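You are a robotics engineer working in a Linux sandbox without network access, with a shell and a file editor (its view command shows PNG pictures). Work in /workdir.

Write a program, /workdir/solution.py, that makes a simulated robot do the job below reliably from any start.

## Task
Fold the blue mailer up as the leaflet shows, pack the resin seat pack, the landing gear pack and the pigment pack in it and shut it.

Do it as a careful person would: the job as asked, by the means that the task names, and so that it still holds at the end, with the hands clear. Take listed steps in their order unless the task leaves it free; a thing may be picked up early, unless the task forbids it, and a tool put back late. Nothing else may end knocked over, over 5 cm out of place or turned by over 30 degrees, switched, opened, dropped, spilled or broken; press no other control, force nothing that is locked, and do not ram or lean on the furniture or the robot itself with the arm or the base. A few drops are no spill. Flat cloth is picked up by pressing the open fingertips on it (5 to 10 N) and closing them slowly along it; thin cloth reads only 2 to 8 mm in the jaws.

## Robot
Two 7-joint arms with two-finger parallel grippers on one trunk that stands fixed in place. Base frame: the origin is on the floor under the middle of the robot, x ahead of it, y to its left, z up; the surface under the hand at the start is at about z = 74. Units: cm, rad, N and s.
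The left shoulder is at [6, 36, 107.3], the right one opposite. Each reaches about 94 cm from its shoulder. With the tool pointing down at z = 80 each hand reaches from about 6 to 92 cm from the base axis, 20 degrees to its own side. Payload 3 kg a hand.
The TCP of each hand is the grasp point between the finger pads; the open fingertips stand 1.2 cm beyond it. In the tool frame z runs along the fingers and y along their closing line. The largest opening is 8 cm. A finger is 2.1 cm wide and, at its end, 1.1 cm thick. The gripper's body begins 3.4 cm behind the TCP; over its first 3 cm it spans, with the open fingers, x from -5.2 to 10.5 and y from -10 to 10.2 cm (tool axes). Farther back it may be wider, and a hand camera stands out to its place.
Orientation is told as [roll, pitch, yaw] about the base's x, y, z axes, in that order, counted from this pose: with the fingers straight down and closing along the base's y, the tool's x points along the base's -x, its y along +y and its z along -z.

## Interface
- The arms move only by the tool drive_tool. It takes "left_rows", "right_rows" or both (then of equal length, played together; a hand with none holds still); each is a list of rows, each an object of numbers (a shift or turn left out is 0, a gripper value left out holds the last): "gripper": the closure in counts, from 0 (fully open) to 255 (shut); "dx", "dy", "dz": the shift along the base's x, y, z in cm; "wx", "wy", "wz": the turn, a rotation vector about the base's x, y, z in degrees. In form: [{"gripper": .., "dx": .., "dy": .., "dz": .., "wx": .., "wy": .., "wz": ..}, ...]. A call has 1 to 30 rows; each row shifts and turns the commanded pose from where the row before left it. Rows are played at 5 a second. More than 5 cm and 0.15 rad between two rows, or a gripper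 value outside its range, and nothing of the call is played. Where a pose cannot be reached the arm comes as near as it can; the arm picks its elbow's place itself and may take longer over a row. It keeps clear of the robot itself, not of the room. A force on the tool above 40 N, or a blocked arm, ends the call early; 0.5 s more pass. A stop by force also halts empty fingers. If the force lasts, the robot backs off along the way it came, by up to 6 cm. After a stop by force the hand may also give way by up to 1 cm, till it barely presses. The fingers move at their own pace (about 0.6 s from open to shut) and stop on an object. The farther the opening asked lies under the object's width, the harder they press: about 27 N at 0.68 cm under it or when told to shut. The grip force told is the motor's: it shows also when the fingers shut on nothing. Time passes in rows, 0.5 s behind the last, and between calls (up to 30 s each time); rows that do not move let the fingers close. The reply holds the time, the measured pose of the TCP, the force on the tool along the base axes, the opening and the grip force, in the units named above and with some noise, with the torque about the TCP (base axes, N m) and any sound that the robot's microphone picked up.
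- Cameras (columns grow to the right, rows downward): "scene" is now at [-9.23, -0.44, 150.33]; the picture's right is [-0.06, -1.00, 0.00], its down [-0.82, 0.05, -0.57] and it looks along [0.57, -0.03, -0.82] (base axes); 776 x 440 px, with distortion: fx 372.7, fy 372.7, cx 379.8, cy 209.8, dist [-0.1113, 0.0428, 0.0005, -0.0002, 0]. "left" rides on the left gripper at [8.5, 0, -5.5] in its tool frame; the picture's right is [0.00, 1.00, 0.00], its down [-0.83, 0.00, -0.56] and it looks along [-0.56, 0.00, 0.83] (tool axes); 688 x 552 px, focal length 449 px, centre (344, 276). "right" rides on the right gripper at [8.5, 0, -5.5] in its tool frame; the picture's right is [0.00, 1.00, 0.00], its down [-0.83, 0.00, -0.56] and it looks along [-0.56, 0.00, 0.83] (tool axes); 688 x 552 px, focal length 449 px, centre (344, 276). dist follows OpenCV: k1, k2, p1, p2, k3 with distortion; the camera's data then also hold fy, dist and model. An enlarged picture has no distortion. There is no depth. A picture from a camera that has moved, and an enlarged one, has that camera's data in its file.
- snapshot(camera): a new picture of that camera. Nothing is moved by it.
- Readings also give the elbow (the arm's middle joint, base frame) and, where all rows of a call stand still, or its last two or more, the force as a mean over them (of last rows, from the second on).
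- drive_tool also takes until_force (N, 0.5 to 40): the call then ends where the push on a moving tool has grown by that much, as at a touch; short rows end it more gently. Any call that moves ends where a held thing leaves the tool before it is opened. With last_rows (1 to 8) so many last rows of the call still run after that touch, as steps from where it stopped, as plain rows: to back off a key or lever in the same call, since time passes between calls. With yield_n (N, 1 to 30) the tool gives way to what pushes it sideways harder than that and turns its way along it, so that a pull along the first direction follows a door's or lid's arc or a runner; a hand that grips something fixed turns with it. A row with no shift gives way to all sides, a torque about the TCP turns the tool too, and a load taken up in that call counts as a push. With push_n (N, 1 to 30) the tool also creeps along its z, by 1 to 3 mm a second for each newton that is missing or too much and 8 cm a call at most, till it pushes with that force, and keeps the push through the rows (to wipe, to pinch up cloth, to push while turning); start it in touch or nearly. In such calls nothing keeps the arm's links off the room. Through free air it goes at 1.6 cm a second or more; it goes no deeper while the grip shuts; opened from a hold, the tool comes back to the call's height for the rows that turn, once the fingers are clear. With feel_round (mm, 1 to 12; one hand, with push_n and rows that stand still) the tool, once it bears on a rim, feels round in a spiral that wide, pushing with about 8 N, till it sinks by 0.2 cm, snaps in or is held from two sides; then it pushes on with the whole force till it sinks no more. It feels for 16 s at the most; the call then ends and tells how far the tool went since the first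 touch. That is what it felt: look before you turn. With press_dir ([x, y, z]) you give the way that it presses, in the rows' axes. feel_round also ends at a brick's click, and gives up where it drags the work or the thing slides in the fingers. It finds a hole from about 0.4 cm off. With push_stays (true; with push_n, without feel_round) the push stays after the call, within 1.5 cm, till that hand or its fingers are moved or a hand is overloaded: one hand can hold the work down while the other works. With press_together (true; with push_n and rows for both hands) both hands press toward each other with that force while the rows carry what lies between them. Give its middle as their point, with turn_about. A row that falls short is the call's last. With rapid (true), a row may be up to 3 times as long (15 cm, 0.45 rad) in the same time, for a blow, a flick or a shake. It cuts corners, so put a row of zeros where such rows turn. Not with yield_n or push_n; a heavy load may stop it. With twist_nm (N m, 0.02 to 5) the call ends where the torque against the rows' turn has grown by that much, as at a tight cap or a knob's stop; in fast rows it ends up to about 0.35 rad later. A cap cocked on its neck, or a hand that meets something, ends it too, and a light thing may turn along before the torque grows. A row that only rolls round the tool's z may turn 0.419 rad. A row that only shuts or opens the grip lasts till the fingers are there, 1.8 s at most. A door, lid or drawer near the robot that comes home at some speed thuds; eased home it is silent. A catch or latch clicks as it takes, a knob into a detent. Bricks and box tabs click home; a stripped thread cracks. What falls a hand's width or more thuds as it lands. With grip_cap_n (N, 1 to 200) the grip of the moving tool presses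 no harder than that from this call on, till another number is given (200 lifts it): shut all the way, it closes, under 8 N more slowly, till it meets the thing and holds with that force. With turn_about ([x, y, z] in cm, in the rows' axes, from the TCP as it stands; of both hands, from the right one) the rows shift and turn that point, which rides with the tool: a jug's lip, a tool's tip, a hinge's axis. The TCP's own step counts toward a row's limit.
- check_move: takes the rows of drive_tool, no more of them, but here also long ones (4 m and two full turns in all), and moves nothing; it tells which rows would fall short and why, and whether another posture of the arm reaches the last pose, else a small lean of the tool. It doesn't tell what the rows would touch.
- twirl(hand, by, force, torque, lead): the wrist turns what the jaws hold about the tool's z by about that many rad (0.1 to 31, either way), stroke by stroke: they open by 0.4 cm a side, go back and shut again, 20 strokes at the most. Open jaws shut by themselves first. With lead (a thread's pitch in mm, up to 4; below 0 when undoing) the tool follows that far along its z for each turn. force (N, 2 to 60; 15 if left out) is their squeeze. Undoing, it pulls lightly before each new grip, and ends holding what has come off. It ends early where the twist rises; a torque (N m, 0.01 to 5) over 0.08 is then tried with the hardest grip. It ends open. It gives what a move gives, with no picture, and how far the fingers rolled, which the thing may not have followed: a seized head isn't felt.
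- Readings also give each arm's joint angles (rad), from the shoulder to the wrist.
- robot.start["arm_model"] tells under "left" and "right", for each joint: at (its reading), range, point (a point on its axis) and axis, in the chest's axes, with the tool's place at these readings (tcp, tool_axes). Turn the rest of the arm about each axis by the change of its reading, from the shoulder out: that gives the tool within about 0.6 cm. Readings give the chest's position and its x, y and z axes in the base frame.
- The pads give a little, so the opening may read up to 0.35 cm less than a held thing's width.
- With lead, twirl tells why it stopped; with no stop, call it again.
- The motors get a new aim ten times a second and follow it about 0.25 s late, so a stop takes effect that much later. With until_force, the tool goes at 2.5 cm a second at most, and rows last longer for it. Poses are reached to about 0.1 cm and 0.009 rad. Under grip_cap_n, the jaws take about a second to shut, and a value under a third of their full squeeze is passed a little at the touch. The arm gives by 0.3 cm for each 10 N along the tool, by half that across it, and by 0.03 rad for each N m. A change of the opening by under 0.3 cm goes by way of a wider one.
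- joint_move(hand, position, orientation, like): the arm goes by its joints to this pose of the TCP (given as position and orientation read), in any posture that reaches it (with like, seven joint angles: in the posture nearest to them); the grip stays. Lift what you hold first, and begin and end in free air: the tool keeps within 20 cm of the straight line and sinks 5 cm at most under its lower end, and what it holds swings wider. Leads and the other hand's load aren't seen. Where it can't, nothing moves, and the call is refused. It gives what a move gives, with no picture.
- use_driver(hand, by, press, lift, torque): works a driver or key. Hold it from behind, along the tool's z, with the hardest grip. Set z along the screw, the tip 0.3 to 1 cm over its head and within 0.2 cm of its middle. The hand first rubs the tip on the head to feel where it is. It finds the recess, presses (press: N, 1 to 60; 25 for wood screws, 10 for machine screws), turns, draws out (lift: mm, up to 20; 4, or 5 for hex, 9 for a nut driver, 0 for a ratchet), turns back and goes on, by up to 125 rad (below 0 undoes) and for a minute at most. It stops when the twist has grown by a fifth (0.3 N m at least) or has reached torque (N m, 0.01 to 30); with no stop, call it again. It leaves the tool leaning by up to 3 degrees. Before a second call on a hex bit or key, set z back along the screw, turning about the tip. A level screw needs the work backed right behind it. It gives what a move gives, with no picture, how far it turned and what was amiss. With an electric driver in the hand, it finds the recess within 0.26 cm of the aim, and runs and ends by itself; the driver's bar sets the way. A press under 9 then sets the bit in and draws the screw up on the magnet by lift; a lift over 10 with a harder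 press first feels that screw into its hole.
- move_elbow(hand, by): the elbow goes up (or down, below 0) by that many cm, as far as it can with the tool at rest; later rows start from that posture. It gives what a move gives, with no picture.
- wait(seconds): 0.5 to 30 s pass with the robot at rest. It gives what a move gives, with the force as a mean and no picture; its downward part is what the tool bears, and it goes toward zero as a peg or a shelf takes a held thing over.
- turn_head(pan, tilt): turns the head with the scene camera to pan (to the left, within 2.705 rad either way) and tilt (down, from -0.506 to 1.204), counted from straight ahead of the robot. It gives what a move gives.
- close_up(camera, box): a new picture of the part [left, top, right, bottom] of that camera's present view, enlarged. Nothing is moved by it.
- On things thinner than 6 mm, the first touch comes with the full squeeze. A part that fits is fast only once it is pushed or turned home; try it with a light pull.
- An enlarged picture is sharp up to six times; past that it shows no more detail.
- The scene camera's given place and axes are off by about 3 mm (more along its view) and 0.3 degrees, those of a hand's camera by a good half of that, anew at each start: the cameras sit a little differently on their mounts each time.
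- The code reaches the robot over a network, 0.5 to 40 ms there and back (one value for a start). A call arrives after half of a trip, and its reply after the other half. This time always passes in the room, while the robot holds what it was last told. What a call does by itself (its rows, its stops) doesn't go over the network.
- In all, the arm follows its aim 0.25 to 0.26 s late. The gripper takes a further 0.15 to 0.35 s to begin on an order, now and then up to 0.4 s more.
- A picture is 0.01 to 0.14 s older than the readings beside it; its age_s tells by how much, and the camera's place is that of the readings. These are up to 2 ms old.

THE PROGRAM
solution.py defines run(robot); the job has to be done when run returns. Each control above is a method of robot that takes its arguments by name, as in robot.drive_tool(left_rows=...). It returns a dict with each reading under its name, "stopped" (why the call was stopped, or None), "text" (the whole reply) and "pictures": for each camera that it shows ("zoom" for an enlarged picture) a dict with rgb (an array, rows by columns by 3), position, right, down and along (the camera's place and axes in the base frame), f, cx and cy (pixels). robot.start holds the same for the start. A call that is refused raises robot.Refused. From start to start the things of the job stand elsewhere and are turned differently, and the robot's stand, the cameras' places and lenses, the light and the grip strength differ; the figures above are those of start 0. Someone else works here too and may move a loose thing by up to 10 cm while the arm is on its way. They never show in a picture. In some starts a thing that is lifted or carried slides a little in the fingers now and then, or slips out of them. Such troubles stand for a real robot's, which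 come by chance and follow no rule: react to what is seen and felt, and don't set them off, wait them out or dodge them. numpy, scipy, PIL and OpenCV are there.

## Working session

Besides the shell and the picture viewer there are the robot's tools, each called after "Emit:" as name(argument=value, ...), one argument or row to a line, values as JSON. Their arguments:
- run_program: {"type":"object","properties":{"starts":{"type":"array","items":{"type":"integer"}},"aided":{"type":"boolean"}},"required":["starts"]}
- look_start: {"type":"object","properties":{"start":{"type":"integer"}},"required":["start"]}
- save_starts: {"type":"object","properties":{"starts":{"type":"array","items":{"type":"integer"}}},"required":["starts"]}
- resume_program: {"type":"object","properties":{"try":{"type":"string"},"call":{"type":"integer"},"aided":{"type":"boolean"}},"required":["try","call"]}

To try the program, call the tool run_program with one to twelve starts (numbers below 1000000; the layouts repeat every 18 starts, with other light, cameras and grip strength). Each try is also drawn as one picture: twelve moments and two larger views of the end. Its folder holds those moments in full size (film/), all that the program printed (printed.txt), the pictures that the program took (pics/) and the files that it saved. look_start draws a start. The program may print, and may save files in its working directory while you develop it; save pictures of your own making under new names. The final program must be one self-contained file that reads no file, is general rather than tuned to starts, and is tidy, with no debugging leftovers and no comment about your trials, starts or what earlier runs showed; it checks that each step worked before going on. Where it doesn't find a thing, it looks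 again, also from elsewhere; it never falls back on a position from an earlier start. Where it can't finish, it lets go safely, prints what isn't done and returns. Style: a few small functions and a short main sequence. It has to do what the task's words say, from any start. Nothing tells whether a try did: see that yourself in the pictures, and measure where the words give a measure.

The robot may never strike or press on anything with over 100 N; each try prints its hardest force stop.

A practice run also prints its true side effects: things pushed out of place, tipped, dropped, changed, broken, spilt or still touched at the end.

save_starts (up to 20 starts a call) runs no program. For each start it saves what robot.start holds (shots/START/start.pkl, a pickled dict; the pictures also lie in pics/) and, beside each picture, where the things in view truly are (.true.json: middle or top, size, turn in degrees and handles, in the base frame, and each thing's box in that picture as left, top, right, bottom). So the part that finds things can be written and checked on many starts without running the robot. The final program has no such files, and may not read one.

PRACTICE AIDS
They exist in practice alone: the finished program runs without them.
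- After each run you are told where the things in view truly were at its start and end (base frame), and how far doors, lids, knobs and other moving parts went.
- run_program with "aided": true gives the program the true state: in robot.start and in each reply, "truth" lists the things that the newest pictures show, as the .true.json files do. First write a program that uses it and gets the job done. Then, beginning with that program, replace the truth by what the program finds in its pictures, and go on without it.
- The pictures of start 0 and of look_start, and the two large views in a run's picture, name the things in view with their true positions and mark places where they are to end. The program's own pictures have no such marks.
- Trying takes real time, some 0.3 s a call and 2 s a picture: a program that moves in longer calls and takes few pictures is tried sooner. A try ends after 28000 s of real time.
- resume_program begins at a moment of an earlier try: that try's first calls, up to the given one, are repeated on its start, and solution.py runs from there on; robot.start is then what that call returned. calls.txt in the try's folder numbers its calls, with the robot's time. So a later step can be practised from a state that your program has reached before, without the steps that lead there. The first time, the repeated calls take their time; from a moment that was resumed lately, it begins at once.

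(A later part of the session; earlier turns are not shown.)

```bash
cd /workdir; ls; ls old dev; wc -l dev/*.py; cat dev/lid.py
```

```text
__pycache__
dev
old
pics
runs
sheet.py
shots
solution.py
start0
dev:
b.sh
c1.py
c2.py
c3.py
c4.py
c5.py
c6.py
chk.py
core.py
dbg.py
dry.py
e1.py
e2.py
e3.py
e4.py
e5.py
e6.py
e7.py
final.py
fold.py
geo.py
kin.py
l.sh
lib.py
lid.py
m1.py
m2.py
m3.py
m4.py
m5.py
m6.py
m7.py
m8.py
m9.py
main.py
mk.sh
names.py
q.py
r.sh
s.py
see.py
states.py
t.py
t.sh
top.py
view.py
x1.py
x2.py
x3.py

old:
core.py
dbg.py
dry.py
fold.py
lid.py
m9.py
v083
v093
v094.py
v105.py
v108.py
v111.py
     8 dev/c1.py
    11 dev/c2.py
     8 dev/c3.py
     7 dev/c4.py
     7 dev/c5.py
     6 dev/c6.py
    68 dev/chk.py
   234 dev/core.py
    66 dev/dbg.py
    98 dev/dry.py
    24 dev/e1.py
    35 dev/e2.py
    33 dev/e3.py
    28 dev/e4.py
    35 dev/e5.py
    41 dev/e6.py
    20 dev/e7.py
    28 dev/final.py
   181 dev/fold.py
   107 dev/geo.py
    38 dev/kin.py
    59 dev/lib.py
    82 dev/lid.py
    19 dev/m1.py
    14 dev/m2.py
    21 dev/m3.py
    18 dev/m4.py
    22 dev/m5.py
    12 dev/m6.py
    12 dev/m7.py
    20 dev/m8.py
    48 dev/m9.py
   252 dev/main.py
    12 dev/names.py
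     6 dev/q.py
     8 dev/s.py
   269 dev/see.py
     5 dev/states.py
     6 dev/t.py
    12 dev/top.py
    24 dev/view.py
    14 dev/x1.py
    18 dev/x2.py
    17 dev/x3.py
  2053 total


# ---------------------------------------------------------------- the lid

LID_HINGE = WALL + MID
TILT = 7        # of the open lid, back from upright
NOTCH = 4.4     # the opening that holds the flap bent while the lid comes down


def fold_flap(arms, box):
    """Start the flap's crease between the fingers, then buckle it under the palm, leaving it springy."""
    def palm(ahead, up, lean=0):
        pose = box.pose((BACK - ahead, 4, LID_HINGE + LID + up), yaw=-90, tip=(0, 0, -3.74))
        return box.pitched(box.pitched(pose, -lean, BACK, LID_HINGE + LID), TILT, BACK, MID)

    arms.fly("left", palm(0, FLAP + 6), palm(0, FLAP + 0.3), opening=5, height=28); show(arms, 'over flap')
    arms.pinch("left", "the flap", 0.12, 0.5, grip_cap_n=200)
    arms.go("left", *(palm(0, FLAP, lean) for lean in span(0, 32)), step=1); show(arms, 'flap bent')
    arms.grip("left", 8, touch=True); show(arms, 'opened')
    arms.go("left", palm(2.4, 4.0), palm(2.4, 0.7), palm(2.4, 0.7, 28), step=0.8); show(arms, 'palm leant')
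    arms.wait(4)
    arms.go("left", palm(2.4, 0.7), palm(2.4, 10), step=2); show(arms, 'flap free')


def fold_wing(arms, box, hand):
    """Push the wing round with shut fingers, then pinch it against the lid."""
    def at(ahead, out, opening):
        pose = box.mirrored(hand).pose((BACK - ahead, WING + out, 10.8), (0, 72), 90, tip=(0, opening / 2, 1.2))
        return box.pitched(pose, TILT, BACK, MID)

    arms.fly(hand, at(-3.2, 6, 0), at(-3.2, 3.2, 0), opening=0, height=26); show(arms, 'behind wing')
    arms.go(hand, at(0.5, 3.4, 0), at(2.4, 2.2, 0), at(2.7, 0.3, 0), step=1); show(arms, 'wing 90')
    arms.go(hand, at(2.7, 0.3, 4.2), step=0.4, opening=(0, 4.2), touch=True)
    arms.go(hand, at(2.3, -2.6, 4.2), step=1); show(arms, 'wing 135')
    arms.go(hand, at(0.8, -3.1, 1), step=0.15, opening=(4.2, 1), touch=True)
    arms.pinch(hand, "the lid's wing", 0.45, 1.0, grip_cap_n=200)
    arms.grip(hand, 5, touch=True)
    arms.go(hand, at(3.4, -1, 5), at(3.4, 5, 5), step=1.5); show(arms, 'wing free')


def hold_wall(arms, box):
    arms.fly("left", box.pose((-8, 14, 12), (-10, 0)), box.pose((-3.8, 9.45, 7.5), (-10, 0)),
             box.pose((-3.2, 9.45, 4), (-10, 0)), opening=3, height=12)
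    arms.pinch("left", "the side wall", 0.6, 1.3, grip_cap_n=200)
    arms.bear("left", 12)


def corner_pose(box, angle):
    """The corner of lid and flap lies between the fingers; the rear fingertip is on the lid, turned by the angle."""
    keys = [-7, 15, 40, 58, 66, 76, 82, 90]
    x, z = polar(90 + angle, LID - np.interp(angle, keys, [3.4, 3.6, 4.1, 4.6, 4.6, 4.2, 3.6, 3.6]), MID)
    point = BACK + np.interp(angle, [-7, 5], [0.7, 0]) + x, 0, LID_HINGE + z
    lean = np.interp(angle, keys, [31, 12, -3, -9, -14, -5, 4, 6])
    return box.pose(point, (lean, 0), -90, tip=(0, NOTCH / 2, 1.2))


def over_corner(arms, box):
    arms.fly("left", raised(backed(corner_pose(box, -TILT), 4), 2.2), opening=NOTCH, height=24); show(arms, 'over corner')


def tuck_lid(arms, box):
    """Bring the lid down by its corner, steering the flap in behind the front wall."""
    def turn(first, last, **options):
        arms.go("left", *(corner_pose(box, angle) for angle in span(first, last, 4)), step=0.5, **options); show(arms, 'lid %d' % last, 'right')

    turn(-TILT, 8, grip_cap_n=8)
    palm = box.pose((BACK - 1.25, 0, LID_HINGE + LID + 0.5), (10, 0), -90, tip=(0, 1.3, -3.74))
    arms.go("left", palm, step=0.3, opening=(NOTCH, NOTCH + 1), touch=True); show(arms, 'palm', 'right')
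    for _ in range(3):      # till the lid's crease gives, the palm's load keeps the mailer from sliding
        arms.bear("left", 10); show(arms, 'borne %.2f' % (arms.aim['left'][2] - palm[2]), 'right')
        arms.go("left", box.pitched(arms.aim["left"], -9, BACK, LID_HINGE), step=0.5); show(arms, 'turned', 'right')
    arms.go("left", corner_pose(box, 40), step=0.3, opening=(NOTCH + 1, NOTCH)); show(arms, 'notch', 'right')
    turn(44, 87)
    arms.bear("left", 10); show(arms, 'lid pressed')
    arms.go("left", raised(arms.aim["left"], 4), step=0.5); show(arms, 'lifted')


def press_lid(arms, box):
    arms.fly("left", box.pose((-2.5, 0, 7.2), yaw=-90), opening=0, height=11)
    arms.bear("left", 10); show(arms, 'lid down')
    arms.wait(10)
    arms.go("left", raised(arms.aim["left"], 3), step=0.5); show(arms, 'lifted')
```

```bash
cd /workdir; cat dev/main.py; cat dev/core.py
```

```text
# ---------------------------------------------------------------- moving things

def slide(arms, box, goal, right):
    """Shift the flat blank with a fingertip behind its left wall and one behind (1) or before (-1) its right wall."""
    def tips(frame, gap, height):       # leaning, so that they glide on an edge
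        return {hand: frame.mirrored(hand).pose((sign * (6.35 + gap), 14.5, height), (0, -6), tip=(0, -1.1, 1.2))
                for hand, sign in (("left", 1), ("right", right))}

    def play(*places, **options):
        arms.move({hand: [tips(*place)[hand] for place in places] for hand in SIDE}, **options)

    play((box, 0.3, 16), (box, 0.3, 0.7), opening=0)
    play((box, 0.3, -0.05), step=0.09, still=3, touch=True); show(arms, 'tips down')
    if max(arms.force(hand)[2] for hand in SIDE) < 8:
        shares = np.linspace(0, 1, 2 + int(abs(goal.yaw - box.yaw) / 6))[1:]
        play(*((Frame(*box.place + share * (goal.place - box.place)), 0.3 * (right < 0), -0.05) for share in shares),
             step=0.7, touch=True); show(arms, 'slid')
    arms.move({hand: [raised(arms.aim[hand], 1), raised(arms.aim[hand], 16)] for hand in SIDE})


def carry(arms, eyes, place, faces, lid=84, hand="left", wall=90):
    """Draw the mailer over the table by its front wall, which stands at the angle `wall`, till it is in place."""
    goal = Frame(max(place[0], eyes.edge + 8), *place[1:])
    for _ in range(3):
        box = eyes.find(faces, lid)
        if box.near(goal, (1, 1.5), 3):
            return box
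        here, there = (wall_grip(frame, hand, wall) for frame in (box, goal))
        take_front(arms, hand, here)
        arms.go(hand, raised(here, 0.4), raised(there, 0.4), there, step=1.2)
        let_go(arms, hand); show(arms, 'carried')
        eyes.box = goal
    raise Failed("the mailer does not come to its place")


def pick(arms, eyes, pack):
    """Come down on the pack, looking at it anew from each height, and take it across its width."""
    place, height = eyes.find_pack(pack), 9
    for _ in range(8):
        check(apart(eyes.box, place), "the %s lies too near the mailer" % pack.name)
        arms.fly("right", place.pose((-1.1, 0, height)), opening=pack.width + 2, height=height + 1.2)
        seen = eyes.through("right").pack(pack, eyes.edge)
        latest = seen or eyes.find_pack(pack); log('pack', height, bool(seen), latest.place, place.place, vs_pack(pack, latest))
        steady = np.linalg.norm(latest.origin - place.origin) < 1.5
        place = seen or (place if steady else latest)
        if steady and height < 9:
            break
        height = 3.5 if steady else 9
    else:
        raise Failed("the %s is not seen steadily" % pack.name)
    arms.go("right", place.pose((-1.1, 0, 2.7)), place.pose((-1.1, 0, 0.85)), step=0.5, until_force=10)
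    arms.pinch("right", "the " + pack.name, pack.width - 0.6, pack.width + 0.4, grip_cap_n=25); show(arms, 'picked')


def set_apart(arms, eyes, pack):
    """Draw the mailer away from a pack that lies too near it for the hand, and lay the pack farther off."""
    spot = eyes.box.pose((-1.1, -HAND_ROOM - 2, 0.9))
    carry(arms, eyes, vec(*PACKING) + (0, 13, 0), SHELL)
    pick(arms, eyes, pack)
    arms.fly("right", spot, height=3)
    let_go(arms, "right", pack.width + 1.5)


def approach(arms, eyes, hand, flight, *things):
    """Fly to the mailer, and anew if the hand's camera does not show it in place; gives its frame."""
    flight(arms, eyes.box, *things)
    if not eyes.sees_in_place(hand):
        flight(arms, eyes.find(SHELL, 84), *things)
    return eyes.box


def over_place(arms, box, pack):
    """Bring the held pack in from the side, leaning the hand away from the nearer wall."""
    arms.fly("right", box.pose((-1.5, -24, 9.5)), box.pose((-0.7, pack.place, 9.5), (0, -2.5 * pack.place)), height=9.5); show(arms, 'over box')
    check(arms.width("right") > pack.width - 1, "the %s slipped out" % pack.name)


def stow(arms, eyes, pack):
    approach(arms, eyes, "right", over_place, pack)
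    over = arms.aim["right"]
    arms.go("right", raised(over, -7.4), step=0.8, until_force=10); show(arms, 'in box')
    arms.grip("right", pack.width + 0.6, still=2, touch=True)
    arms.go("right", over, step=1.5); show(arms, 'stowed')


# ---------------------------------------------------------------- the job's steps

def bring_to_edge(arms, eyes):
    goal = Frame(max(eyes.edge + 6, CLEAR_OF_TRUNK), 21, 0)
    for _ in range(8):
        box = eyes.find([FRONT, LEFT, RIGHT], 0)
        if box.near(goal, (0.35, 2.5), 2):
            return
        lined_up = box.place[0] > goal.place[0] and box.near(goal, (8, 2), 8)
        eyes.box = Frame(goal.place[0], box.place[1], 0) if lined_up else Frame(*goal.place + (3.5, 0, 0))
        slide(arms, box, eyes.box, 1 if lined_up else -1)
    raise Failed("the blank does not come to the table's edge")


def start_lid(arms, eyes):
    bring_to_edge(arms, eyes)
    if eyes.angle(lid_face) < 34:
        raise_lid(arms, eyes.box, eyes.edge)
        eyes.find([FRONT, LEFT, RIGHT], 46)
        check(eyes.angle(lid_face) >= 34, "the lid stayed down")


def stand_front(arms, eyes):
    box = eyes.find([LEFT, RIGHT], 46, FRONT)
    angle = eyes.angle(front_face, 60)
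    check(angle > 34 or box.place[0] < eyes.edge + 7.6 and abs(box.yaw) < 6, "no finger fits under the front wall")
    fold_front_wall(arms, box, angle - 10 if angle > 34 else -7)
    eyes.find([LEFT, RIGHT, STANDING], 46)
    check(not eyes.sees_card((-8.2, -5, 2.2), (-8.2, 5, 2.2)), "the front wall stayed down")


def stand_back(arms, eyes):
    box = carry(arms, eyes, (53.5, 34, 12), [LEFT, RIGHT, STANDING], 46, "right", 84)
    hold_side(arms, box, "right")
    fold_back_wall(arms, box)
    fold_back_ear(arms, box, "left")
    eyes.find([LEFT, RIGHT, STANDING], 68)
    check(eyes.angle(lid_face) > 52, "the back wall sank back")
    check(not eyes.sees_card((5.9, 12, 2.7)), "the left back ear stands out")


def form_left(arms, eyes):
    box = eyes.find([LEFT, RIGHT, STANDING], 68)
    if eyes.sees_card((0, 19, 0.3)):
        hold_front(arms, box, "right", 86)
        fold_front_ear(arms, box, "left")
        arms.go("left", box.pose((0, 26, 20)))
        stand_lid(arms, box, "left")
        raise_side(arms, box, "left")
        arms.go("right", box.pitched(arms.aim["right"], 4, -BACK, MID), step=1)
        roll_side(arms, box, "left")
        let_go(arms, "right")
        eyes.find([*SHELL, RIGHT], 84)
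    check(eyes.sees_rolled("left"), "the left side's tab is not in its slot")


def form_right(arms, eyes):
    box = carry(arms, eyes, (48, 31, 4), [*SHELL, RIGHT])
    if eyes.sees_card((0, -19, 0.3)):
        hold_front(arms, box, "left", 90)
        fold_back_ear(arms, box, "right")
        arms.fly("right", vec(*PARK["right"]))
        eyes.look()
        check(not eyes.sees_card((5.5, -12, 2.7)), "the right back ear stands out")
        fold_front_ear(arms, box, "right")
        raise_side(arms, box, "right")
        roll_side(arms, box, "right")
        let_go(arms, "left"); show(arms, 'formed')
        eyes.find(SHELL, 84)
    check(eyes.sees_rolled("right"), "the right side's tab is not in its slot")


def put_in(arms, eyes, pack):
    box = carry(arms, eyes, PACKING, SHELL)
    place = eyes.view.pack(pack, eyes.edge, 0.55)
    if place and apart(box, place) or not eyes.sees_packed(pack):
        if not apart(box, place or eyes.find_pack(pack)):
            set_apart(arms, eyes, pack)
            carry(arms, eyes, PACKING, SHELL)
        pick(arms, eyes, pack)
        stow(arms, eyes, pack)
        check(eyes.sees_packed(pack), "the %s is not in the mailer" % pack.name)


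def turn_flap(arms, eyes):
    box = carry(arms, eyes, PACKING, SHELL)
    hold_front(arms, box, "right", 90, 5.7, 4.4, 41)
    fold_flap(arms, box)
    let_go(arms, "right")
    eyes.find(SHELL, 84)
    check(not eyes.sees_card((7.4, -5, 18.7), (7.4, 0, 18.7), (7.4, 5, 18.7)), "the flap stayed straight")


def turn_left_wing(arms, eyes):
    box = carry(arms, eyes, (48, 30, -7), SHELL)
    hold_front(arms, box, "right", 90, 5.7, 4.4, 41)
    fold_wing(arms, box, "left")
    let_go(arms, "right")


def turn_right_wing(arms, eyes):
    box = eyes.find(SHELL, 84)
    hold_wall(arms, box)
    fold_wing(arms, box, "right")
    arms.go("right", box.pose((0, -26, 22), (0, -30), -30))
    let_go(arms, "left", 3)


def shut(arms, eyes):
    eyes.find(SHELL, 84)
    if eyes.sees_card((6, -5, 14), (6, 5, 14)):
        tuck_lid(arms, approach(arms, eyes, "left", over_corner))
    press_lid(arms, eyes.box)
    eyes.find(SHELL)
    check(eyes.sees_shut(), "the lid did not stay shut")
    arms.clear()


def recover(arms):
    """Set down a pack that is held, let go, and back out along the fingers."""
    if arms.width("right") > 3 and arms.reading["right_gripper_force"] > 5:
        with suppress(Failed):
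            arms.go("right", raised(arms.aim["right"], TABLE + 2 - arms.aim["right"][2]), touch=True, until_force=4)
    for hand in SIDE:
        arms.grip(hand, arms.width(hand) + 1.5, touch=True, grip_cap_n=200)
    for hand in SIDE:
        if arms.aim[hand][2] < TABLE + 22:
            arms.go(hand, backed(arms.aim[hand], 9), step=1.5, touch=True)
        arms.aim[hand] = arms.pose(hand)


def attempt(arms, eyes, step, *things):
    for _ in range(4):
        try:
            step(arms, eyes, *things)
            return True
        except (Failed, arms.robot.Refused) as trouble:
            print("Trouble:", trouble); log('TROUBLE', trouble); show(arms, 'trouble'); halt()
            with suppress(Failed, arms.robot.Refused):
                recover(arms)
    return False


def run(robot):
    arms = Arms(robot)
    eyes = Eyes(arms)
    steps = [("find the mailer", lambda arms, eyes: eyes.begin()),
             ("raise the lid", start_lid),
             ("fold the front wall", stand_front),
             ("fold the back wall", stand_back),
             ("form the left side", form_left),
             ("form the right side", form_right),
             *(("pack the " + pack.name, put_in, pack) for pack in PACKS),
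             ("fold the flap", turn_flap),
             ("fold the left wing", turn_left_wing),
             ("fold the right wing", turn_right_wing),
             ("shut the lid", shut)]; steps = pick_steps(arms, eyes, steps)
    for done, (name, *step) in enumerate(steps):
        log('STEP', name, state(arms, eyes))
        if not attempt(arms, eyes, *step):
            print("Not done:", ", ".join(name for name, *_ in steps[done:]))
            with suppress(Failed, robot.Refused):
                arms.clear()
            return
    print("The mailer is folded, packed and shut.")
import re
from collections import namedtuple
from contextlib import suppress

import cv2
import numpy as np
from scipy.ndimage import binary_fill_holes, distance_transform_edt, map_coordinates
from scipy.optimize import least_squares, minimize
from scipy.spatial.transform import Rotation

TABLE = 74.0
CLEAR_OF_TRUNK = 36.3       # the least x of the mailer at which a hand fits before it
HAND_ROOM = 21              # the least distance from the mailer's middle at which a hand reaches down to the table
PACKING = (49, 19, 14)      # where the right hand reaches down into the mailer: x, y and turn
SIDE = {"left": 1, "right": -1}
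OTHER = {"left": "right", "right": "left"}
DOWN = np.diag([-1.0, 1.0, -1.0])
PARK = {"left": (50, 54, TABLE + 30, 0, 0, 0), "right": (46, -30, TABLE + 32, 0, 0, 0)}
POSTURE = {"left": (-2.1, 0.7, 1.9, 2.3, -0.7, 1.2, 0.2),       # elbow out, which keeps the two wrists apart
           "right": (0.1, -0.4, 0.1, 2.5, 0.0, 1.0, 0.1)}

Pack = namedtuple("Pack", "name hue spread strength length width place")
PACKS = (Pack("resin seat pack", 58, 24, 0.24, 6.6, 4.0, 4.7),
         Pack("landing gear pack", 355, 20, 0.17, 7.2, 3.6, -4.9),
         Pack("pigment pack", 145, 32, 0.14, 6.0, 4.2, -0.2))
PACK_HEIGHT, TRAY = 1.6, 0.4


class Failed(Exception):
    """A step did not work."""


def check(condition, trouble):
    if not condition:
        raise Failed(trouble)


# ---------------------------------------------------------------- poses
# A pose is [x, y, z, lean toward x, lean toward y, yaw], in cm and degrees.

def vec(*values):
    return np.array(values, float)


def turn_z(degrees):
    return Rotation.from_euler("z", degrees, degrees=True).as_matrix()


def axes(pose):
    lean = Rotation.from_rotvec([-pose[4], pose[3], 0], degrees=True).as_matrix()
    return lean @ turn_z(pose[5]) @ DOWN


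def pose_of(point, lean=(0, 0), yaw=0, tip=(0, 0, 1.2)):
    """The pose that puts the tool's point `tip` at `point`."""
    pose = vec(*point, *lean, yaw)
    pose[:3] -= axes(pose) @ tip
    return pose


def pose_from(position, turn):
    up = turn.apply([0, 0, 1])
    lean = up[:2] / np.sinc(np.arccos(min(up[2], 1)) / np.pi)
    spin = Rotation.from_rotvec([lean[1], -lean[0], 0]) * turn
    return vec(*position, *np.degrees(lean), spin.as_rotvec(degrees=True)[2])


def closure(opening):
    return float(np.clip(255 * (1 - opening / 8), 0, 255))


class Frame:
    """A level frame on the table; with side -1 it is mirrored left to right."""

    def __init__(self, x, y, yaw, side=1):
        self.place, self.origin, self.yaw, self.side = vec(x, y, yaw), vec(x, y, TABLE), yaw, side
        self.axes = turn_z(yaw) @ np.diag([1, side, 1])

    def mirrored(self, hand):
        return Frame(*self.place, SIDE[hand])

    def near(self, other, shift, turn):
        return np.all(np.abs(self.place - other.place) < (*shift, turn))

    def points(self, local):
        return self.origin + np.asarray(local) @ self.axes.T

    def local(self, point):
        return (point - self.origin) @ self.axes

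    def pose(self, point, lean=(0, 0), yaw=0, tip=(0, 0, 1.2)):
        return pose_of(self.points(point), self.axes[:2, :2] @ lean,
                       self.yaw + self.side * yaw, vec(*tip) * [1, self.side, 1])

    def turned(self, pose, degrees, pivot):
        """The pose turned by a rotation vector about a point, both in this frame."""
        turn = self.axes @ Rotation.from_rotvec(degrees, degrees=True).as_matrix() @ self.axes.T
        pivot = self.points(pivot)
        return pose_from(pivot + turn @ (pose[:3] - pivot), Rotation.from_matrix(turn @ axes(pose) @ DOWN))

    def pitched(self, pose, degrees, x, z):
        """The pose turned about the frame's cross line through (x, z), its top toward +x."""
        return self.turned(pose, (0, degrees, 0), (x, 0, z))


def raised(pose, height):
    return pose + [0, 0, height, 0, 0, 0]


def backed(pose, distance):
    return pose - [*axes(pose)[:, 2] * distance, 0, 0, 0]


# ---------------------------------------------------------------- arms

class Arms:
    """Drives the hands through absolute poses, keeps the latest readings and counts the clicks that are heard."""

    def __init__(self, robot):
        self.robot, self.reading, self.clicks = robot, robot.start, 0
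        self.aim = {hand: self.pose(hand) for hand in SIDE}

    def call(self, name, **arguments):
        reply = getattr(self.robot, name)(**arguments)
        if "left_position" in reply:
            self.reading = reply
        self.clicks += "click" in str(reply.get("heard"))
        return reply

    def pose(self, hand):
        return pose_from(self.reading[hand + "_position"],
                         Rotation.from_euler("xyz", self.reading[hand + "_orientation"]))

    def force(self, hand):
        return vec(*self.reading[hand + "_force"])

    def width(self, hand):
        return self.reading[hand + "_width"]

    def move(self, paths, step=4.0, opening=None, still=0, touch=False, **options):
        """Play a list of poses (or one pose) for each hand; tells whether the move was stopped."""
        paths = {hand: np.vstack([self.aim[hand], path]) for hand, path in paths.items()}
        legs = np.abs([np.diff(path, axis=0) for path in paths.values()])
        turns = np.linalg.norm(legs[..., 3:5], axis=2) + legs[..., 5]
        sizes = np.maximum(np.linalg.norm(legs[..., :3], axis=2) / step, turns / min(8.4, 5 * step)).max(axis=0)
        times = np.concatenate([[0]] + [leg + np.arange(1, count + 1) / count for leg, count
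                                        in enumerate(np.maximum(1, np.ceil(sizes - 1e-6)))])
        if sizes[-1] * step > 1.5 < step:
            times = np.insert(times, -1, times[-1] - vec(0.4, 0.1) * (times[-1] - times[-2]))
        times = np.append(times, [times[-1]] * still)
        dense = {hand: np.column_stack([np.interp(times, np.arange(len(path)), column) for column in path.T])
                 for hand, path in paths.items()}
        widths = [None] * len(times)
        if opening is not None:
            widths = np.interp(times, np.linspace(0, times[-1], np.size(opening)), np.ravel(opening))
        for first in range(0, len(times) - 1, 30):
            parts = {hand: poses[first:first + 31] for hand, poses in dense.items()}
            rows = {hand + "_rows": self.rows(poses, widths[first:]) for hand, poses in parts.items()}
            stopped = self.call("drive_tool", **rows, **options)["stopped"]
            self.aim.update({hand: poses[-1] for hand, poses in parts.items()})
            if stopped:
                log(stopped[:90], self.force('left'), self.force('right'))
                resting = {hand: self.aim[hand] for hand in SIDE if hand not in paths}
                self.aim = {hand: self.pose(hand) for hand in SIDE}
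                slipped = re.search(r"row (\d+).*left the tool", stopped)
                check(touch or slipped, "a move was stopped: " + stopped)
                if resting:
                    self.move(resting, step=0.3)
                if not slipped:
                    return True
                done = first + int(slipped[1])
                return self.move({hand: poses[done:] for hand, poses in dense.items()}, step,
                                 None if opening is None else widths[done - 1:], touch=touch, **options)
        for hand in paths:
            miss = self.pose(hand) - self.aim[hand]
            if np.linalg.norm(miss[:3]) > (3 if touch else 1.6) or np.linalg.norm(miss[3:]) > 7:
                self.aim[hand] = self.pose(hand)
                log(miss, self.reading['text']); raise Failed("the %s hand fell short of its pose" % hand)
        return False

    @staticmethod
    def rows(poses, openings):
        rows = []
        for before, after, opening in zip(poses, poses[1:], openings[1:]):
            turn = Rotation.from_matrix(axes(after) @ axes(before).T).as_rotvec(degrees=True)
            rows.append(dict(zip(("dx", "dy", "dz", "wx", "wy", "wz"), map(float, [*(after - before)[:3], *turn]))))
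            if opening is not None:
                rows[-1]["gripper"] = closure(opening)
        return rows

    def go(self, hand, *poses, **options):
        return self.move({hand: np.array(poses)}, **options)

    def grip(self, hand, opening, **options):
        self.go(hand, self.aim[hand], opening=opening, **options)

    def rise(self, hand, height):
        if self.aim[hand][2] < TABLE + height:
            self.go(hand, raised(self.aim[hand], TABLE + height - self.aim[hand][2]))

    def fly(self, hand, *poses, height=14, opening=None):
        """Go to the first pose by way of free air above it, then on through the others."""
        over = (raised(pose, max(0, TABLE + height - pose[2])) for pose in (self.aim[hand], poses[0]))
        self.go(hand, *over, *poses, opening=opening)

    def park(self, hand):
        """Take the hand out of the way and unwind its arm."""
        if np.allclose(self.aim[hand], PARK[hand], atol=1):
            return
        self.fly(hand, vec(*PARK[hand]) + (0, 12 * (hand == "right"), 0, 0, 0, 0), height=24 if hand == "left" else 16)
        self.call("joint_move", hand=hand, position=list(PARK[hand][:3]), orientation=[0, 0, 0], like=list(POSTURE[hand]))
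        self.aim[hand] = self.pose(hand)

    def clear(self):
        for hand in SIDE:
            self.park(hand)

    def pinch(self, hand, thing, least, most, **options):
        self.grip(hand, 0, still=2, touch=True, **options)
        check(least < self.width(hand) < most, "the %s hand did not catch %s" % (hand, thing))

    def bear(self, hand, newtons):
        """From near a touch, press down with about this force and keep it."""
        self.go(hand, self.aim[hand], still=2, touch=True)
        for _ in range(14):
            force = self.force(hand)[2]
            if abs(newtons - force) < 0.12 * newtons + 0.7:
                break
            drop, step = (np.clip(0.033 * (newtons - force), -0.5, 0.5), 0.25) if force > 1.5 else (0.25, 0.09)
            self.go(hand, raised(self.aim[hand], -drop), step=step, still=2, touch=True)
        check(self.force(hand)[2] > newtons / 2, "the %s hand found nothing to bear on" % hand)

    def wait(self, seconds):
        self.call("wait", seconds=seconds)
```

```bash
cd /workdir; cat dev/see.py; cat dev/dbg.py
```

```text
# ---------------------------------------------------------------- the mailer's shape
# Its frame lies under the middle of the base: x runs toward the lid, y to the left.

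BACK, END, MID = 5.15, 9.8, 0.15        # the creases round the base, and half the card's thickness
WALL, LID, FLAP, WING = 5.8, 9.9, 5.15, 8.7


def polar(degrees, along, across=0.0):
    """The point that lies `along` a panel turned by so many degrees, and `across` behind it."""
    c, s = np.cos(np.radians(degrees)), np.sin(np.radians(degrees))
    return along * c + across * s, along * s - across * c


def flat_face(half):
    return vec(*[(x, y, 2 * MID) for x, y in half], *[(x, -y, 2 * MID) for x, y in half[::-1]])


def block(length, width, height):
    square = vec((-1, -1), (1, -1), (1, 1), (-1, 1)) * (length / 2, width / 2)
    low, high = (np.column_stack([square, [z] * 4]) for z in (0, height))
    return [low, high] + [vec(low[k - 1], low[k], high[k], high[k - 1]) for k in range(4)]


def wall_face(angle, rest):
    """The back wall with its ears and with what lies beyond, raised by the angle."""
    face = flat_face([(5.15, 9.45), (5.4, 13.7), (5.8, 14.1), (9.1, 14.1), (10.6, 11.6), (10.75, 9.5), *rest])
    x, z = polar(angle, face[:, 0] - BACK, -MID)
    return np.column_stack([BACK + x, face[:, 1], MID + z])


def front_face(angle):
    return wall_face(angle, [(10.95, 9.5)]) * (-1, 1, 1)


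def lid_face(angle):
    return wall_face(angle, [(11.25, 9.2), (11.65, 10.2), (13.1, 11.9), (15.3, 13.55), (18.4, 13.55), (20.1, 8.75),
                             (20.85, 8.75), (20.85, 8.3), (24, 8.3), (25.3, 7.7), (26, 6.2)])


def inside(box, place):
    return np.all(np.abs(box.local(place.origin)) < (3.6, 7.4, 1))


def apart(box, place):
    return np.linalg.norm(place.origin - box.origin) > HAND_ROOM


FRONT, STANDING = front_face(0), front_face(85)
LEFT = flat_face([(0, 5.3), (15.65, 5.3), (15.8, 4.85), (16.35, 4.85), (21.8, 4.55), (21.8, 0.9), (22.1, 0.8)])[:, [1, 0, 2]]
RIGHT = LEFT * (1, -1, 1)
SHELL = [face + (0, 0, 0.5) for face in block(10.6, 19.9, 5.6)]     # its foot is lost in shadow
BLANK = [FRONT, LEFT, RIGHT, lid_face(0)]


# ---------------------------------------------------------------- seeing

def joined(mask, pixels):
    """The mask with its gaps of less than so many pixels closed."""
    return cv2.morphologyEx(mask.astype(np.uint8), cv2.MORPH_CLOSE, np.ones((pixels, pixels), np.uint8))


class View:
    """A picture with its camera; `error` is the shift and the turn of the camera on its mount."""

    def __init__(self, picture, error=(0,) * 6):
        self.place, self.error = vec(*picture["position"]), vec(*error)
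        self.axes = vec(picture["right"], picture["down"], picture["along"])
        self.focal, self.centre = picture["f"], vec(picture["cx"], picture["cy"]) - 0.5
        rgb = cv2.GaussianBlur(picture["rgb"].astype(np.float32), (0, 0), 0.8)
        self.rgb = rgb / np.median(rgb[rgb[..., 0] >= np.percentile(rgb[..., 0], 70)], axis=0)
        red, _, blue = cv2.split(self.rgb)
        self.blue = binary_fill_holes(joined(blue - red > 0.2 * (blue + red) + 0.02, 7))
        self.rim = np.where(self.blue, 0.5 - distance_transform_edt(self.blue), distance_transform_edt(~self.blue) - 0.5)

    def local(self, points):
        turn = Rotation.from_rotvec(self.error[3:], degrees=True).as_matrix()
        return (points - self.place) @ self.axes.T @ turn + self.error[:3]

    def project(self, points):
        local = self.local(points)
        return self.centre + self.focal * local[..., :2] / np.maximum(local[..., 2:], 1)

    def sample(self, image, points, outside=0.0):
        pixels = np.moveaxis(self.project(points), -1, 0)[::-1]
        return map_coordinates(image.astype(np.float32), pixels, order=1, cval=outside)

    def gaps(self, points):
        """How far outside the blue the points appear, in cm."""
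        return self.sample(self.rim, points, 99) * self.local(points)[..., 2] / self.focal

    def on_plane(self, pixel, height):
        ray = vec(*(pixel - self.centre) / self.focal, 1) @ self.axes
        return self.place + ray * (TABLE + height - self.place[2]) / ray[2]

    def cover(self, box, faces):
        mask = np.zeros(self.blue.shape, np.uint8)
        for face in faces:
            cv2.fillPoly(mask, [np.rint(self.project(box.points(face))).astype(np.int32)], 1)
        return mask

    def outline(self, box, faces, behind=()):
        """Points on those edges of the faces that should show against the table."""
        points = np.vstack([np.linspace(a, b, 1 + int(np.linalg.norm(b - a) / 0.4), endpoint=False)
                            for face in faces for a, b in zip(face, np.roll(face, 1, axis=0))])
        inner = cv2.erode(self.cover(box, [*faces, *behind]), np.ones((3, 3), np.uint8))
        return points[self.sample(inner, box.points(points), 1) < 0.9]

    def agreement(self, box, faces, behind=()):
        gaps = self.gaps(box.points(self.outline(box, faces, behind)))
        return np.sum(np.abs(gaps) < 0.3) / max(len(gaps), 30)

    def fit(self, box, faces, behind=()):
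        for scale in (0.6, 0.3, 0.15):
            points = self.outline(box, faces, behind)
            if len(points) > 30:
                box = Frame(*least_squares(lambda place: self.gaps(Frame(*place).points(points)), box.place,
                                           loss="cauchy", f_scale=scale, x_scale=(1, 1, 4)).x)
        return box

    def search(self, box, faces, shift, turn):
        """The place near the given one where the outline of the faces runs best along the rim of the blue."""
        points = self.outline(box, faces)[::3]
        shifts = np.mgrid[-shift:shift + 0.1, -shift:shift + 0.1, :1].reshape(3, -1, 1).transpose(1, 2, 0)
        yaws = box.yaw + np.arange(-turn, turn + 1, 4)
        costs = [np.minimum(np.abs(self.gaps(Frame(*box.place[:2], yaw).points(points) + shifts)), 1.2).sum(axis=1)
                 for yaw in yaws]
        best_yaw, best_shift = np.unravel_index(np.argmin(costs), np.shape(costs))
        return Frame(*(box.origin + shifts[best_shift, 0])[:2], yaws[best_yaw])

    def pack(self, pack, edge, worst=0.45):
        """The frame under a pack beyond the table's edge, from the hull of its colour; None if it fits worse than that."""
        hue, strength, value = cv2.split(cv2.cvtColor(self.rgb, cv2.COLOR_RGB2HSV))
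        vivid = strength * np.minimum(1, 1.6 * value) > pack.strength
        mask = joined(vivid & (np.abs((hue - pack.hue + 180) % 360 - 180) < pack.spread), int(self.focal / (self.place[2] - TABLE)))
        corners = np.vstack(block(pack.length, pack.width, PACK_HEIGHT)[:2]) + (0, 0, TRAY)

        def misfit(place, hull):
            shape = cv2.convexHull(self.project(Frame(*place).points(corners)).astype(np.float32))
            common = cv2.intersectConvexConvex(shape, hull)[0]
            return 1 - common / (cv2.contourArea(shape) + cv2.contourArea(hull) - common)

        hulls = [cv2.convexHull(blob)[:, 0].astype(np.float32) for blob
                 in cv2.findContours(mask, cv2.RETR_EXTERNAL, cv2.CHAIN_APPROX_SIMPLE)[0] if cv2.contourArea(blob) > 40]
        guesses = [(vec(*self.on_plane(hull.mean(axis=0), 1.2)[:2], yaw), hull) for hull in hulls for yaw in range(0, 180, 15)]
        guesses = [(place, hull) for place, hull in guesses if edge + 1 < place[0] < 88 and -48 < place[1] < 45]
        if not guesses:
            return None
        first, hull = min(guesses, key=lambda guess: misfit(*guess))
        best = minimize(misfit, first, (hull,), "Nelder-Mead", options={"initial_simplex": first + np.eye(4, 3) * (0.5, 0.5, 6)})
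        return Frame(*best.x[:2], (best.x[2] + 90) % 180 - 90) if best.fun < worst else None


class Eyes:
    """Keeps track of the mailer with the head camera, which it first sets right against a hand's camera."""

    def __init__(self, arms):
        self.arms, self.error, self.box, self.view, self.edge, self.window = arms, np.zeros(6), None, None, None, None

    def begin(self):
        camera = self.arms.robot.start["pictures"]["scene"]
        centre, half = vec(camera["cx"], camera["cy"]), camera["f"] * vec(0.56, 0.32)
        self.window = [int(value) for value in (*centre - half, *centre + half)]
        self.arms.call("turn_head", pan=0.08, tilt=0.87)
        self.find(BLANK)
        self.calibrate()
        self.edge = self.table_edge()

    def look(self):
        self.view = View(self.arms.call("close_up", camera="scene", box=self.window)["pictures"]["zoom"], self.error)
        return self.view

    def through(self, hand):
        return View(self.arms.call("snapshot", camera=hand)["pictures"][hand])

    def views(self, hand):
        """Pictures of the table: from the head, with the hands out of the way, then from a hand at several places."""
        self.arms.clear()
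        yield self.look()
        for x, y in ((42, 22), (56, 22), (46, 4)):
            self.arms.fly(hand, pose_of((x, y * SIDE[hand], TABLE + 32), (5, 0)), opening=8)
            view = self.through(hand)
            self.arms.clear()
            yield view

    def find(self, faces, lid=None, *loose):
        """The mailer's frame, from the faces that lie firm; the lid, at about that angle, and loose faces may hide them."""
        behind = [] if lid is None else [lid_face(lid), *loose]
        for self.view in self.views("left"):
            near = self.box or Frame(54, 14, 0)
            for shift, turn in ((0, 0), (12, 32), (22, 88))[0 if self.box else 2:]:
                box = self.view.fit(self.view.search(near, faces + behind, shift, turn), faces, behind)
                share = self.view.agreement(box, faces, behind); log('find', shift, box.place, '%.2f' % share, vs_truth(box))
                if share > 0.6 and abs(box.yaw - near.yaw) < turn + 20:
                    self.box = box
                    return box
        raise Failed("the mailer is not seen in the shape that it should have")

    def find_pack(self, pack):
        for view in self.views("right"):
            place = view.pack(pack, self.edge, 0.55)
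            if place:
                return place
        raise Failed("the %s is not seen" % pack.name)

    def sees_card(self, *points):
        """Whether the latest picture shows blue at all these points of the mailer's frame."""
        gaps = self.view.gaps(self.box.points(points)); log('card?', points[0], gaps)
        return np.all(gaps < 0)

    def sees_rolled(self, hand):
        """A side wall whose tab is out of its slot springs outward."""
        return not any(self.sees_card((0, y * SIDE[hand], z)) for y, z in ((12.4, 4.6), (19, 0.3)))

    def sees_in_place(self, hand):
        view, behind = self.through(hand), [lid_face(84)]
        box = view.fit(self.box, SHELL, behind); log('in place?', box.place - self.box.place, view.agreement(box, SHELL, behind))
        return box.near(self.box, (0.7, 0.7), 3) and view.agreement(box, SHELL, behind) > 0.5

    def sees_packed(self, pack):
        self.arms.fly("right", self.box.pose((-1.5, 0, 14)), height=12)
        place = self.through("right").pack(pack, self.edge); log('packed?', place and self.box.local(place.origin))
        return place is not None and inside(self.box, place)

    def sees_shut(self):
        """From the side, nothing blue may stand above the walls or before the front one."""
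        self.arms.fly("left", self.box.pose((0, 24, 10), (0, 35), -90), opening=8)
        view = self.through("left")
        gaps = view.gaps(self.box.points([(-4, -8.5, 6.7), (-6.6, 8, 4), (0, 9.9, 3)])); log('shut?', gaps)
        return min(gaps[:2]) > 0 > gaps[2]

    def angle(self, face, most=100):
        """The angle at which a face stands in the latest picture."""
        angle = max(range(0, most, 2), key=lambda angle: self.view.agreement(self.box, [face(angle)], [LEFT, RIGHT])); log('angle', face.__name__, angle)
        return angle

    def calibration_poses(self):
        return [pose_of((max(self.box.place[0] + 2, 48), self.box.place[1], TABLE + 28), yaw=yaw) for yaw in (-80, 70)]

    def calibrate(self):
        """See the blank through the left hand's camera from two sides, and solve for both cameras' errors."""
        views = []
        for pose in self.calibration_poses():
            self.arms.fly("left", pose)
            views.append(self.through("left"))
        box = self.find(BLANK)
        views.append(self.view)
        outlines = [view.outline(box, BLANK) for view in views]

        def gaps(values):
            views[0].error = views[1].error = values[3:9]
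            views[2].error = values[9:]
            return np.concatenate([view.gaps(Frame(*values[:3]).points(points)) for view, points in zip(views, outlines)]
                                  + [0.25 * values[3:]])

        values = vec(*box.place, *np.zeros(12))
        for scale in (0.6, 0.12):
            values = least_squares(gaps, values, loss="cauchy", f_scale=scale).x
        self.box, self.error = Frame(*values[:3]), values[9:]; log('cal', values[3:], vs_truth(self.box), ['%.2f' % v.agreement(self.box, BLANK) for v in views])

    def table_edge(self):
        """The x at which the table's top ends in front."""
        grid = np.mgrid[22:60:0.1, -15:35:0.5, TABLE:TABLE + 1].squeeze().transpose(1, 2, 0)
        light = np.median(np.log(self.view.sample(self.view.rgb[..., 2], grid) + 0.05), axis=1)
        rise = light[6:] - light[:-6]
        lit = light[6:] > np.median(light[-60:]) - 0.5
        edge = grid[3 + np.argmax(rise * lit), 0, 0]; log('edge', edge)
        return edge


LOG = open('log.txt', 'w')
np.set_printoptions(precision=2, suppress=True, linewidth=200)
TRUTH = {}; QUIET = [False]
NCALL = [0]
_call = Arms.call
def _counted(self, name, **k):
    NCALL[0] += 1
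    r = _call(self, name, **k)
    for t in r.get('truth') or []: TRUTH[t['name']] = t
    if r.get('heard'): log('HEARD', r['heard'])
    return r
Arms.call = _counted
def log(*a): print(NCALL[0], *a, file=LOG, flush=True)
SHORT = {'front wall':'F','back wall':'B','lid':'lid','outer wall':'o','wall top':'t','inner wall':'i','front ear':'fe','back ear':'be','lid wing':'w','tuck flap':'flap'}
def angles(names=None):
    out = []
    for k, t in TRUTH.items():
        if 'now' in t and (names is None or k in names) and abs(t['now']) > 1.5 and not -14 < t['now'] < -10:
            k = k.replace('blue mailer ', ''); s = ''
            for p in ('left ', 'right '):
                if k.startswith(p): s = p[0].upper(); k = k[len(p):]
            out.append('%s%s=%d' % (s, SHORT.get(k, k), round(t['now'])))
    return ' '.join(sorted(o for o in out if not (QUIET[0] and o[:2] in ('Lb','Lf','Li','Lo','Rb','Rf','Ri','Ro') and 84 < float(o.split('=')[1]) < 98)))
def show(arms, tag, cam='scene'):
    if not SHOW[0]: return log(tag, 'FL', arms.force('left').round(0), 'FR', arms.force('right').round(0), 'w %.2f %.2f' % (arms.width('left'), arms.width('right')), *tight(arms))
    r = arms.call('snapshot', camera=cam); m = TRUTH.get('blue mailer')
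    seen = [t['name'] for t in r.get('truth') or []]
    if 'blue mailer back wall' not in seen:
        for c in ('right', 'left'):
            seen += [t['name'] for t in arms.call('snapshot', camera=c).get('truth') or []]
            if 'blue mailer back wall' in seen: break
    log(tag, '|', angles(seen), '|', *((m['centre'], m['yaw'], m['tilt']) if 'blue mailer' in seen else ()), 'FL', arms.force('left').round(0), 'FR', arms.force('right').round(0), 'w %.2f %.2f' % (arms.width('left'), arms.width('right')), *tight(arms))
def tight(arms):
    lo, hi = np.array([-2.86, -1.73, -2.86, 0.1, -2.86, -0.58, -3.65]), np.array([2.86, 1.73, 2.86, 3.04, 2.86, 3.12, 2.08]); out = []
    for h in SIDE:
        q = np.array(arms.reading[h + '_joint angles']); lo, hi = np.array(RANGE[h]).T; m = np.minimum(q - lo, hi - q)
        if m.min() < .25: out.append('%s j%d %.2f' % (h[0].upper(), m.argmin() + 1, m.min()))
        if abs(q[5]) < .12: out.append(h[0].upper() + 'sing')
    out.append('e%d' % arms.reading['left_elbow'][1])
    if arms.reading['right_elbow'][1] < -42: out.append('Relbow %.0f' % arms.reading['right_elbow'][1])
    return out
RANGE = {'left': [[-2.86, 2.86], [-1.73, 1.73], [-2.86, 2.86], [0.1, 3.04], [-2.86, 2.86], [-0.58, 3.12], [-3.65, 2.08]], 'right': [[-2.86, 2.86], [-1.73, 1.73], [-2.86, 2.86], [0.1, 3.04], [-2.86, 2.86], [-0.58, 3.12], [-3.65, 2.08]]}
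SHOW = [True]; HALT = [True]; FIRST, LAST, STATE = 0, 99, None
class Halt(BaseException): pass
def halt():
    if HALT[0]: raise Halt()
def vs_truth(box):
    m = TRUTH.get('blue mailer')
    if not m: return ''
    return 'err', vec(*box.place[:2] - m['centre'][:2], (box.yaw - m['yaw'] - 90 + 90) % 180 - 90)
def vs_pack(pack, place):
    m = TRUTH.get(pack.name)
    return m and ('err', vec(*place.place[:2] - m['centre'][:2], (place.yaw - m['yaw'] + 90) % 180 - 90))
def state(arms, eyes):
    return repr([eyes.error.round(3).tolist(), eyes.box and eyes.box.place.round(2).tolist(), eyes.edge and round(float(eyes.edge), 2), eyes.window]) if SHOW[0] else ''
def pick_steps(arms, eyes, steps):
    if STATE:
        e, b, eyes.edge, eyes.window = STATE
        eyes.error, eyes.box = vec(*e), Frame(*b)
    return steps[FIRST:LAST]
_run = run
def run(robot):
    try: _run(robot)
    except Halt: pass
```

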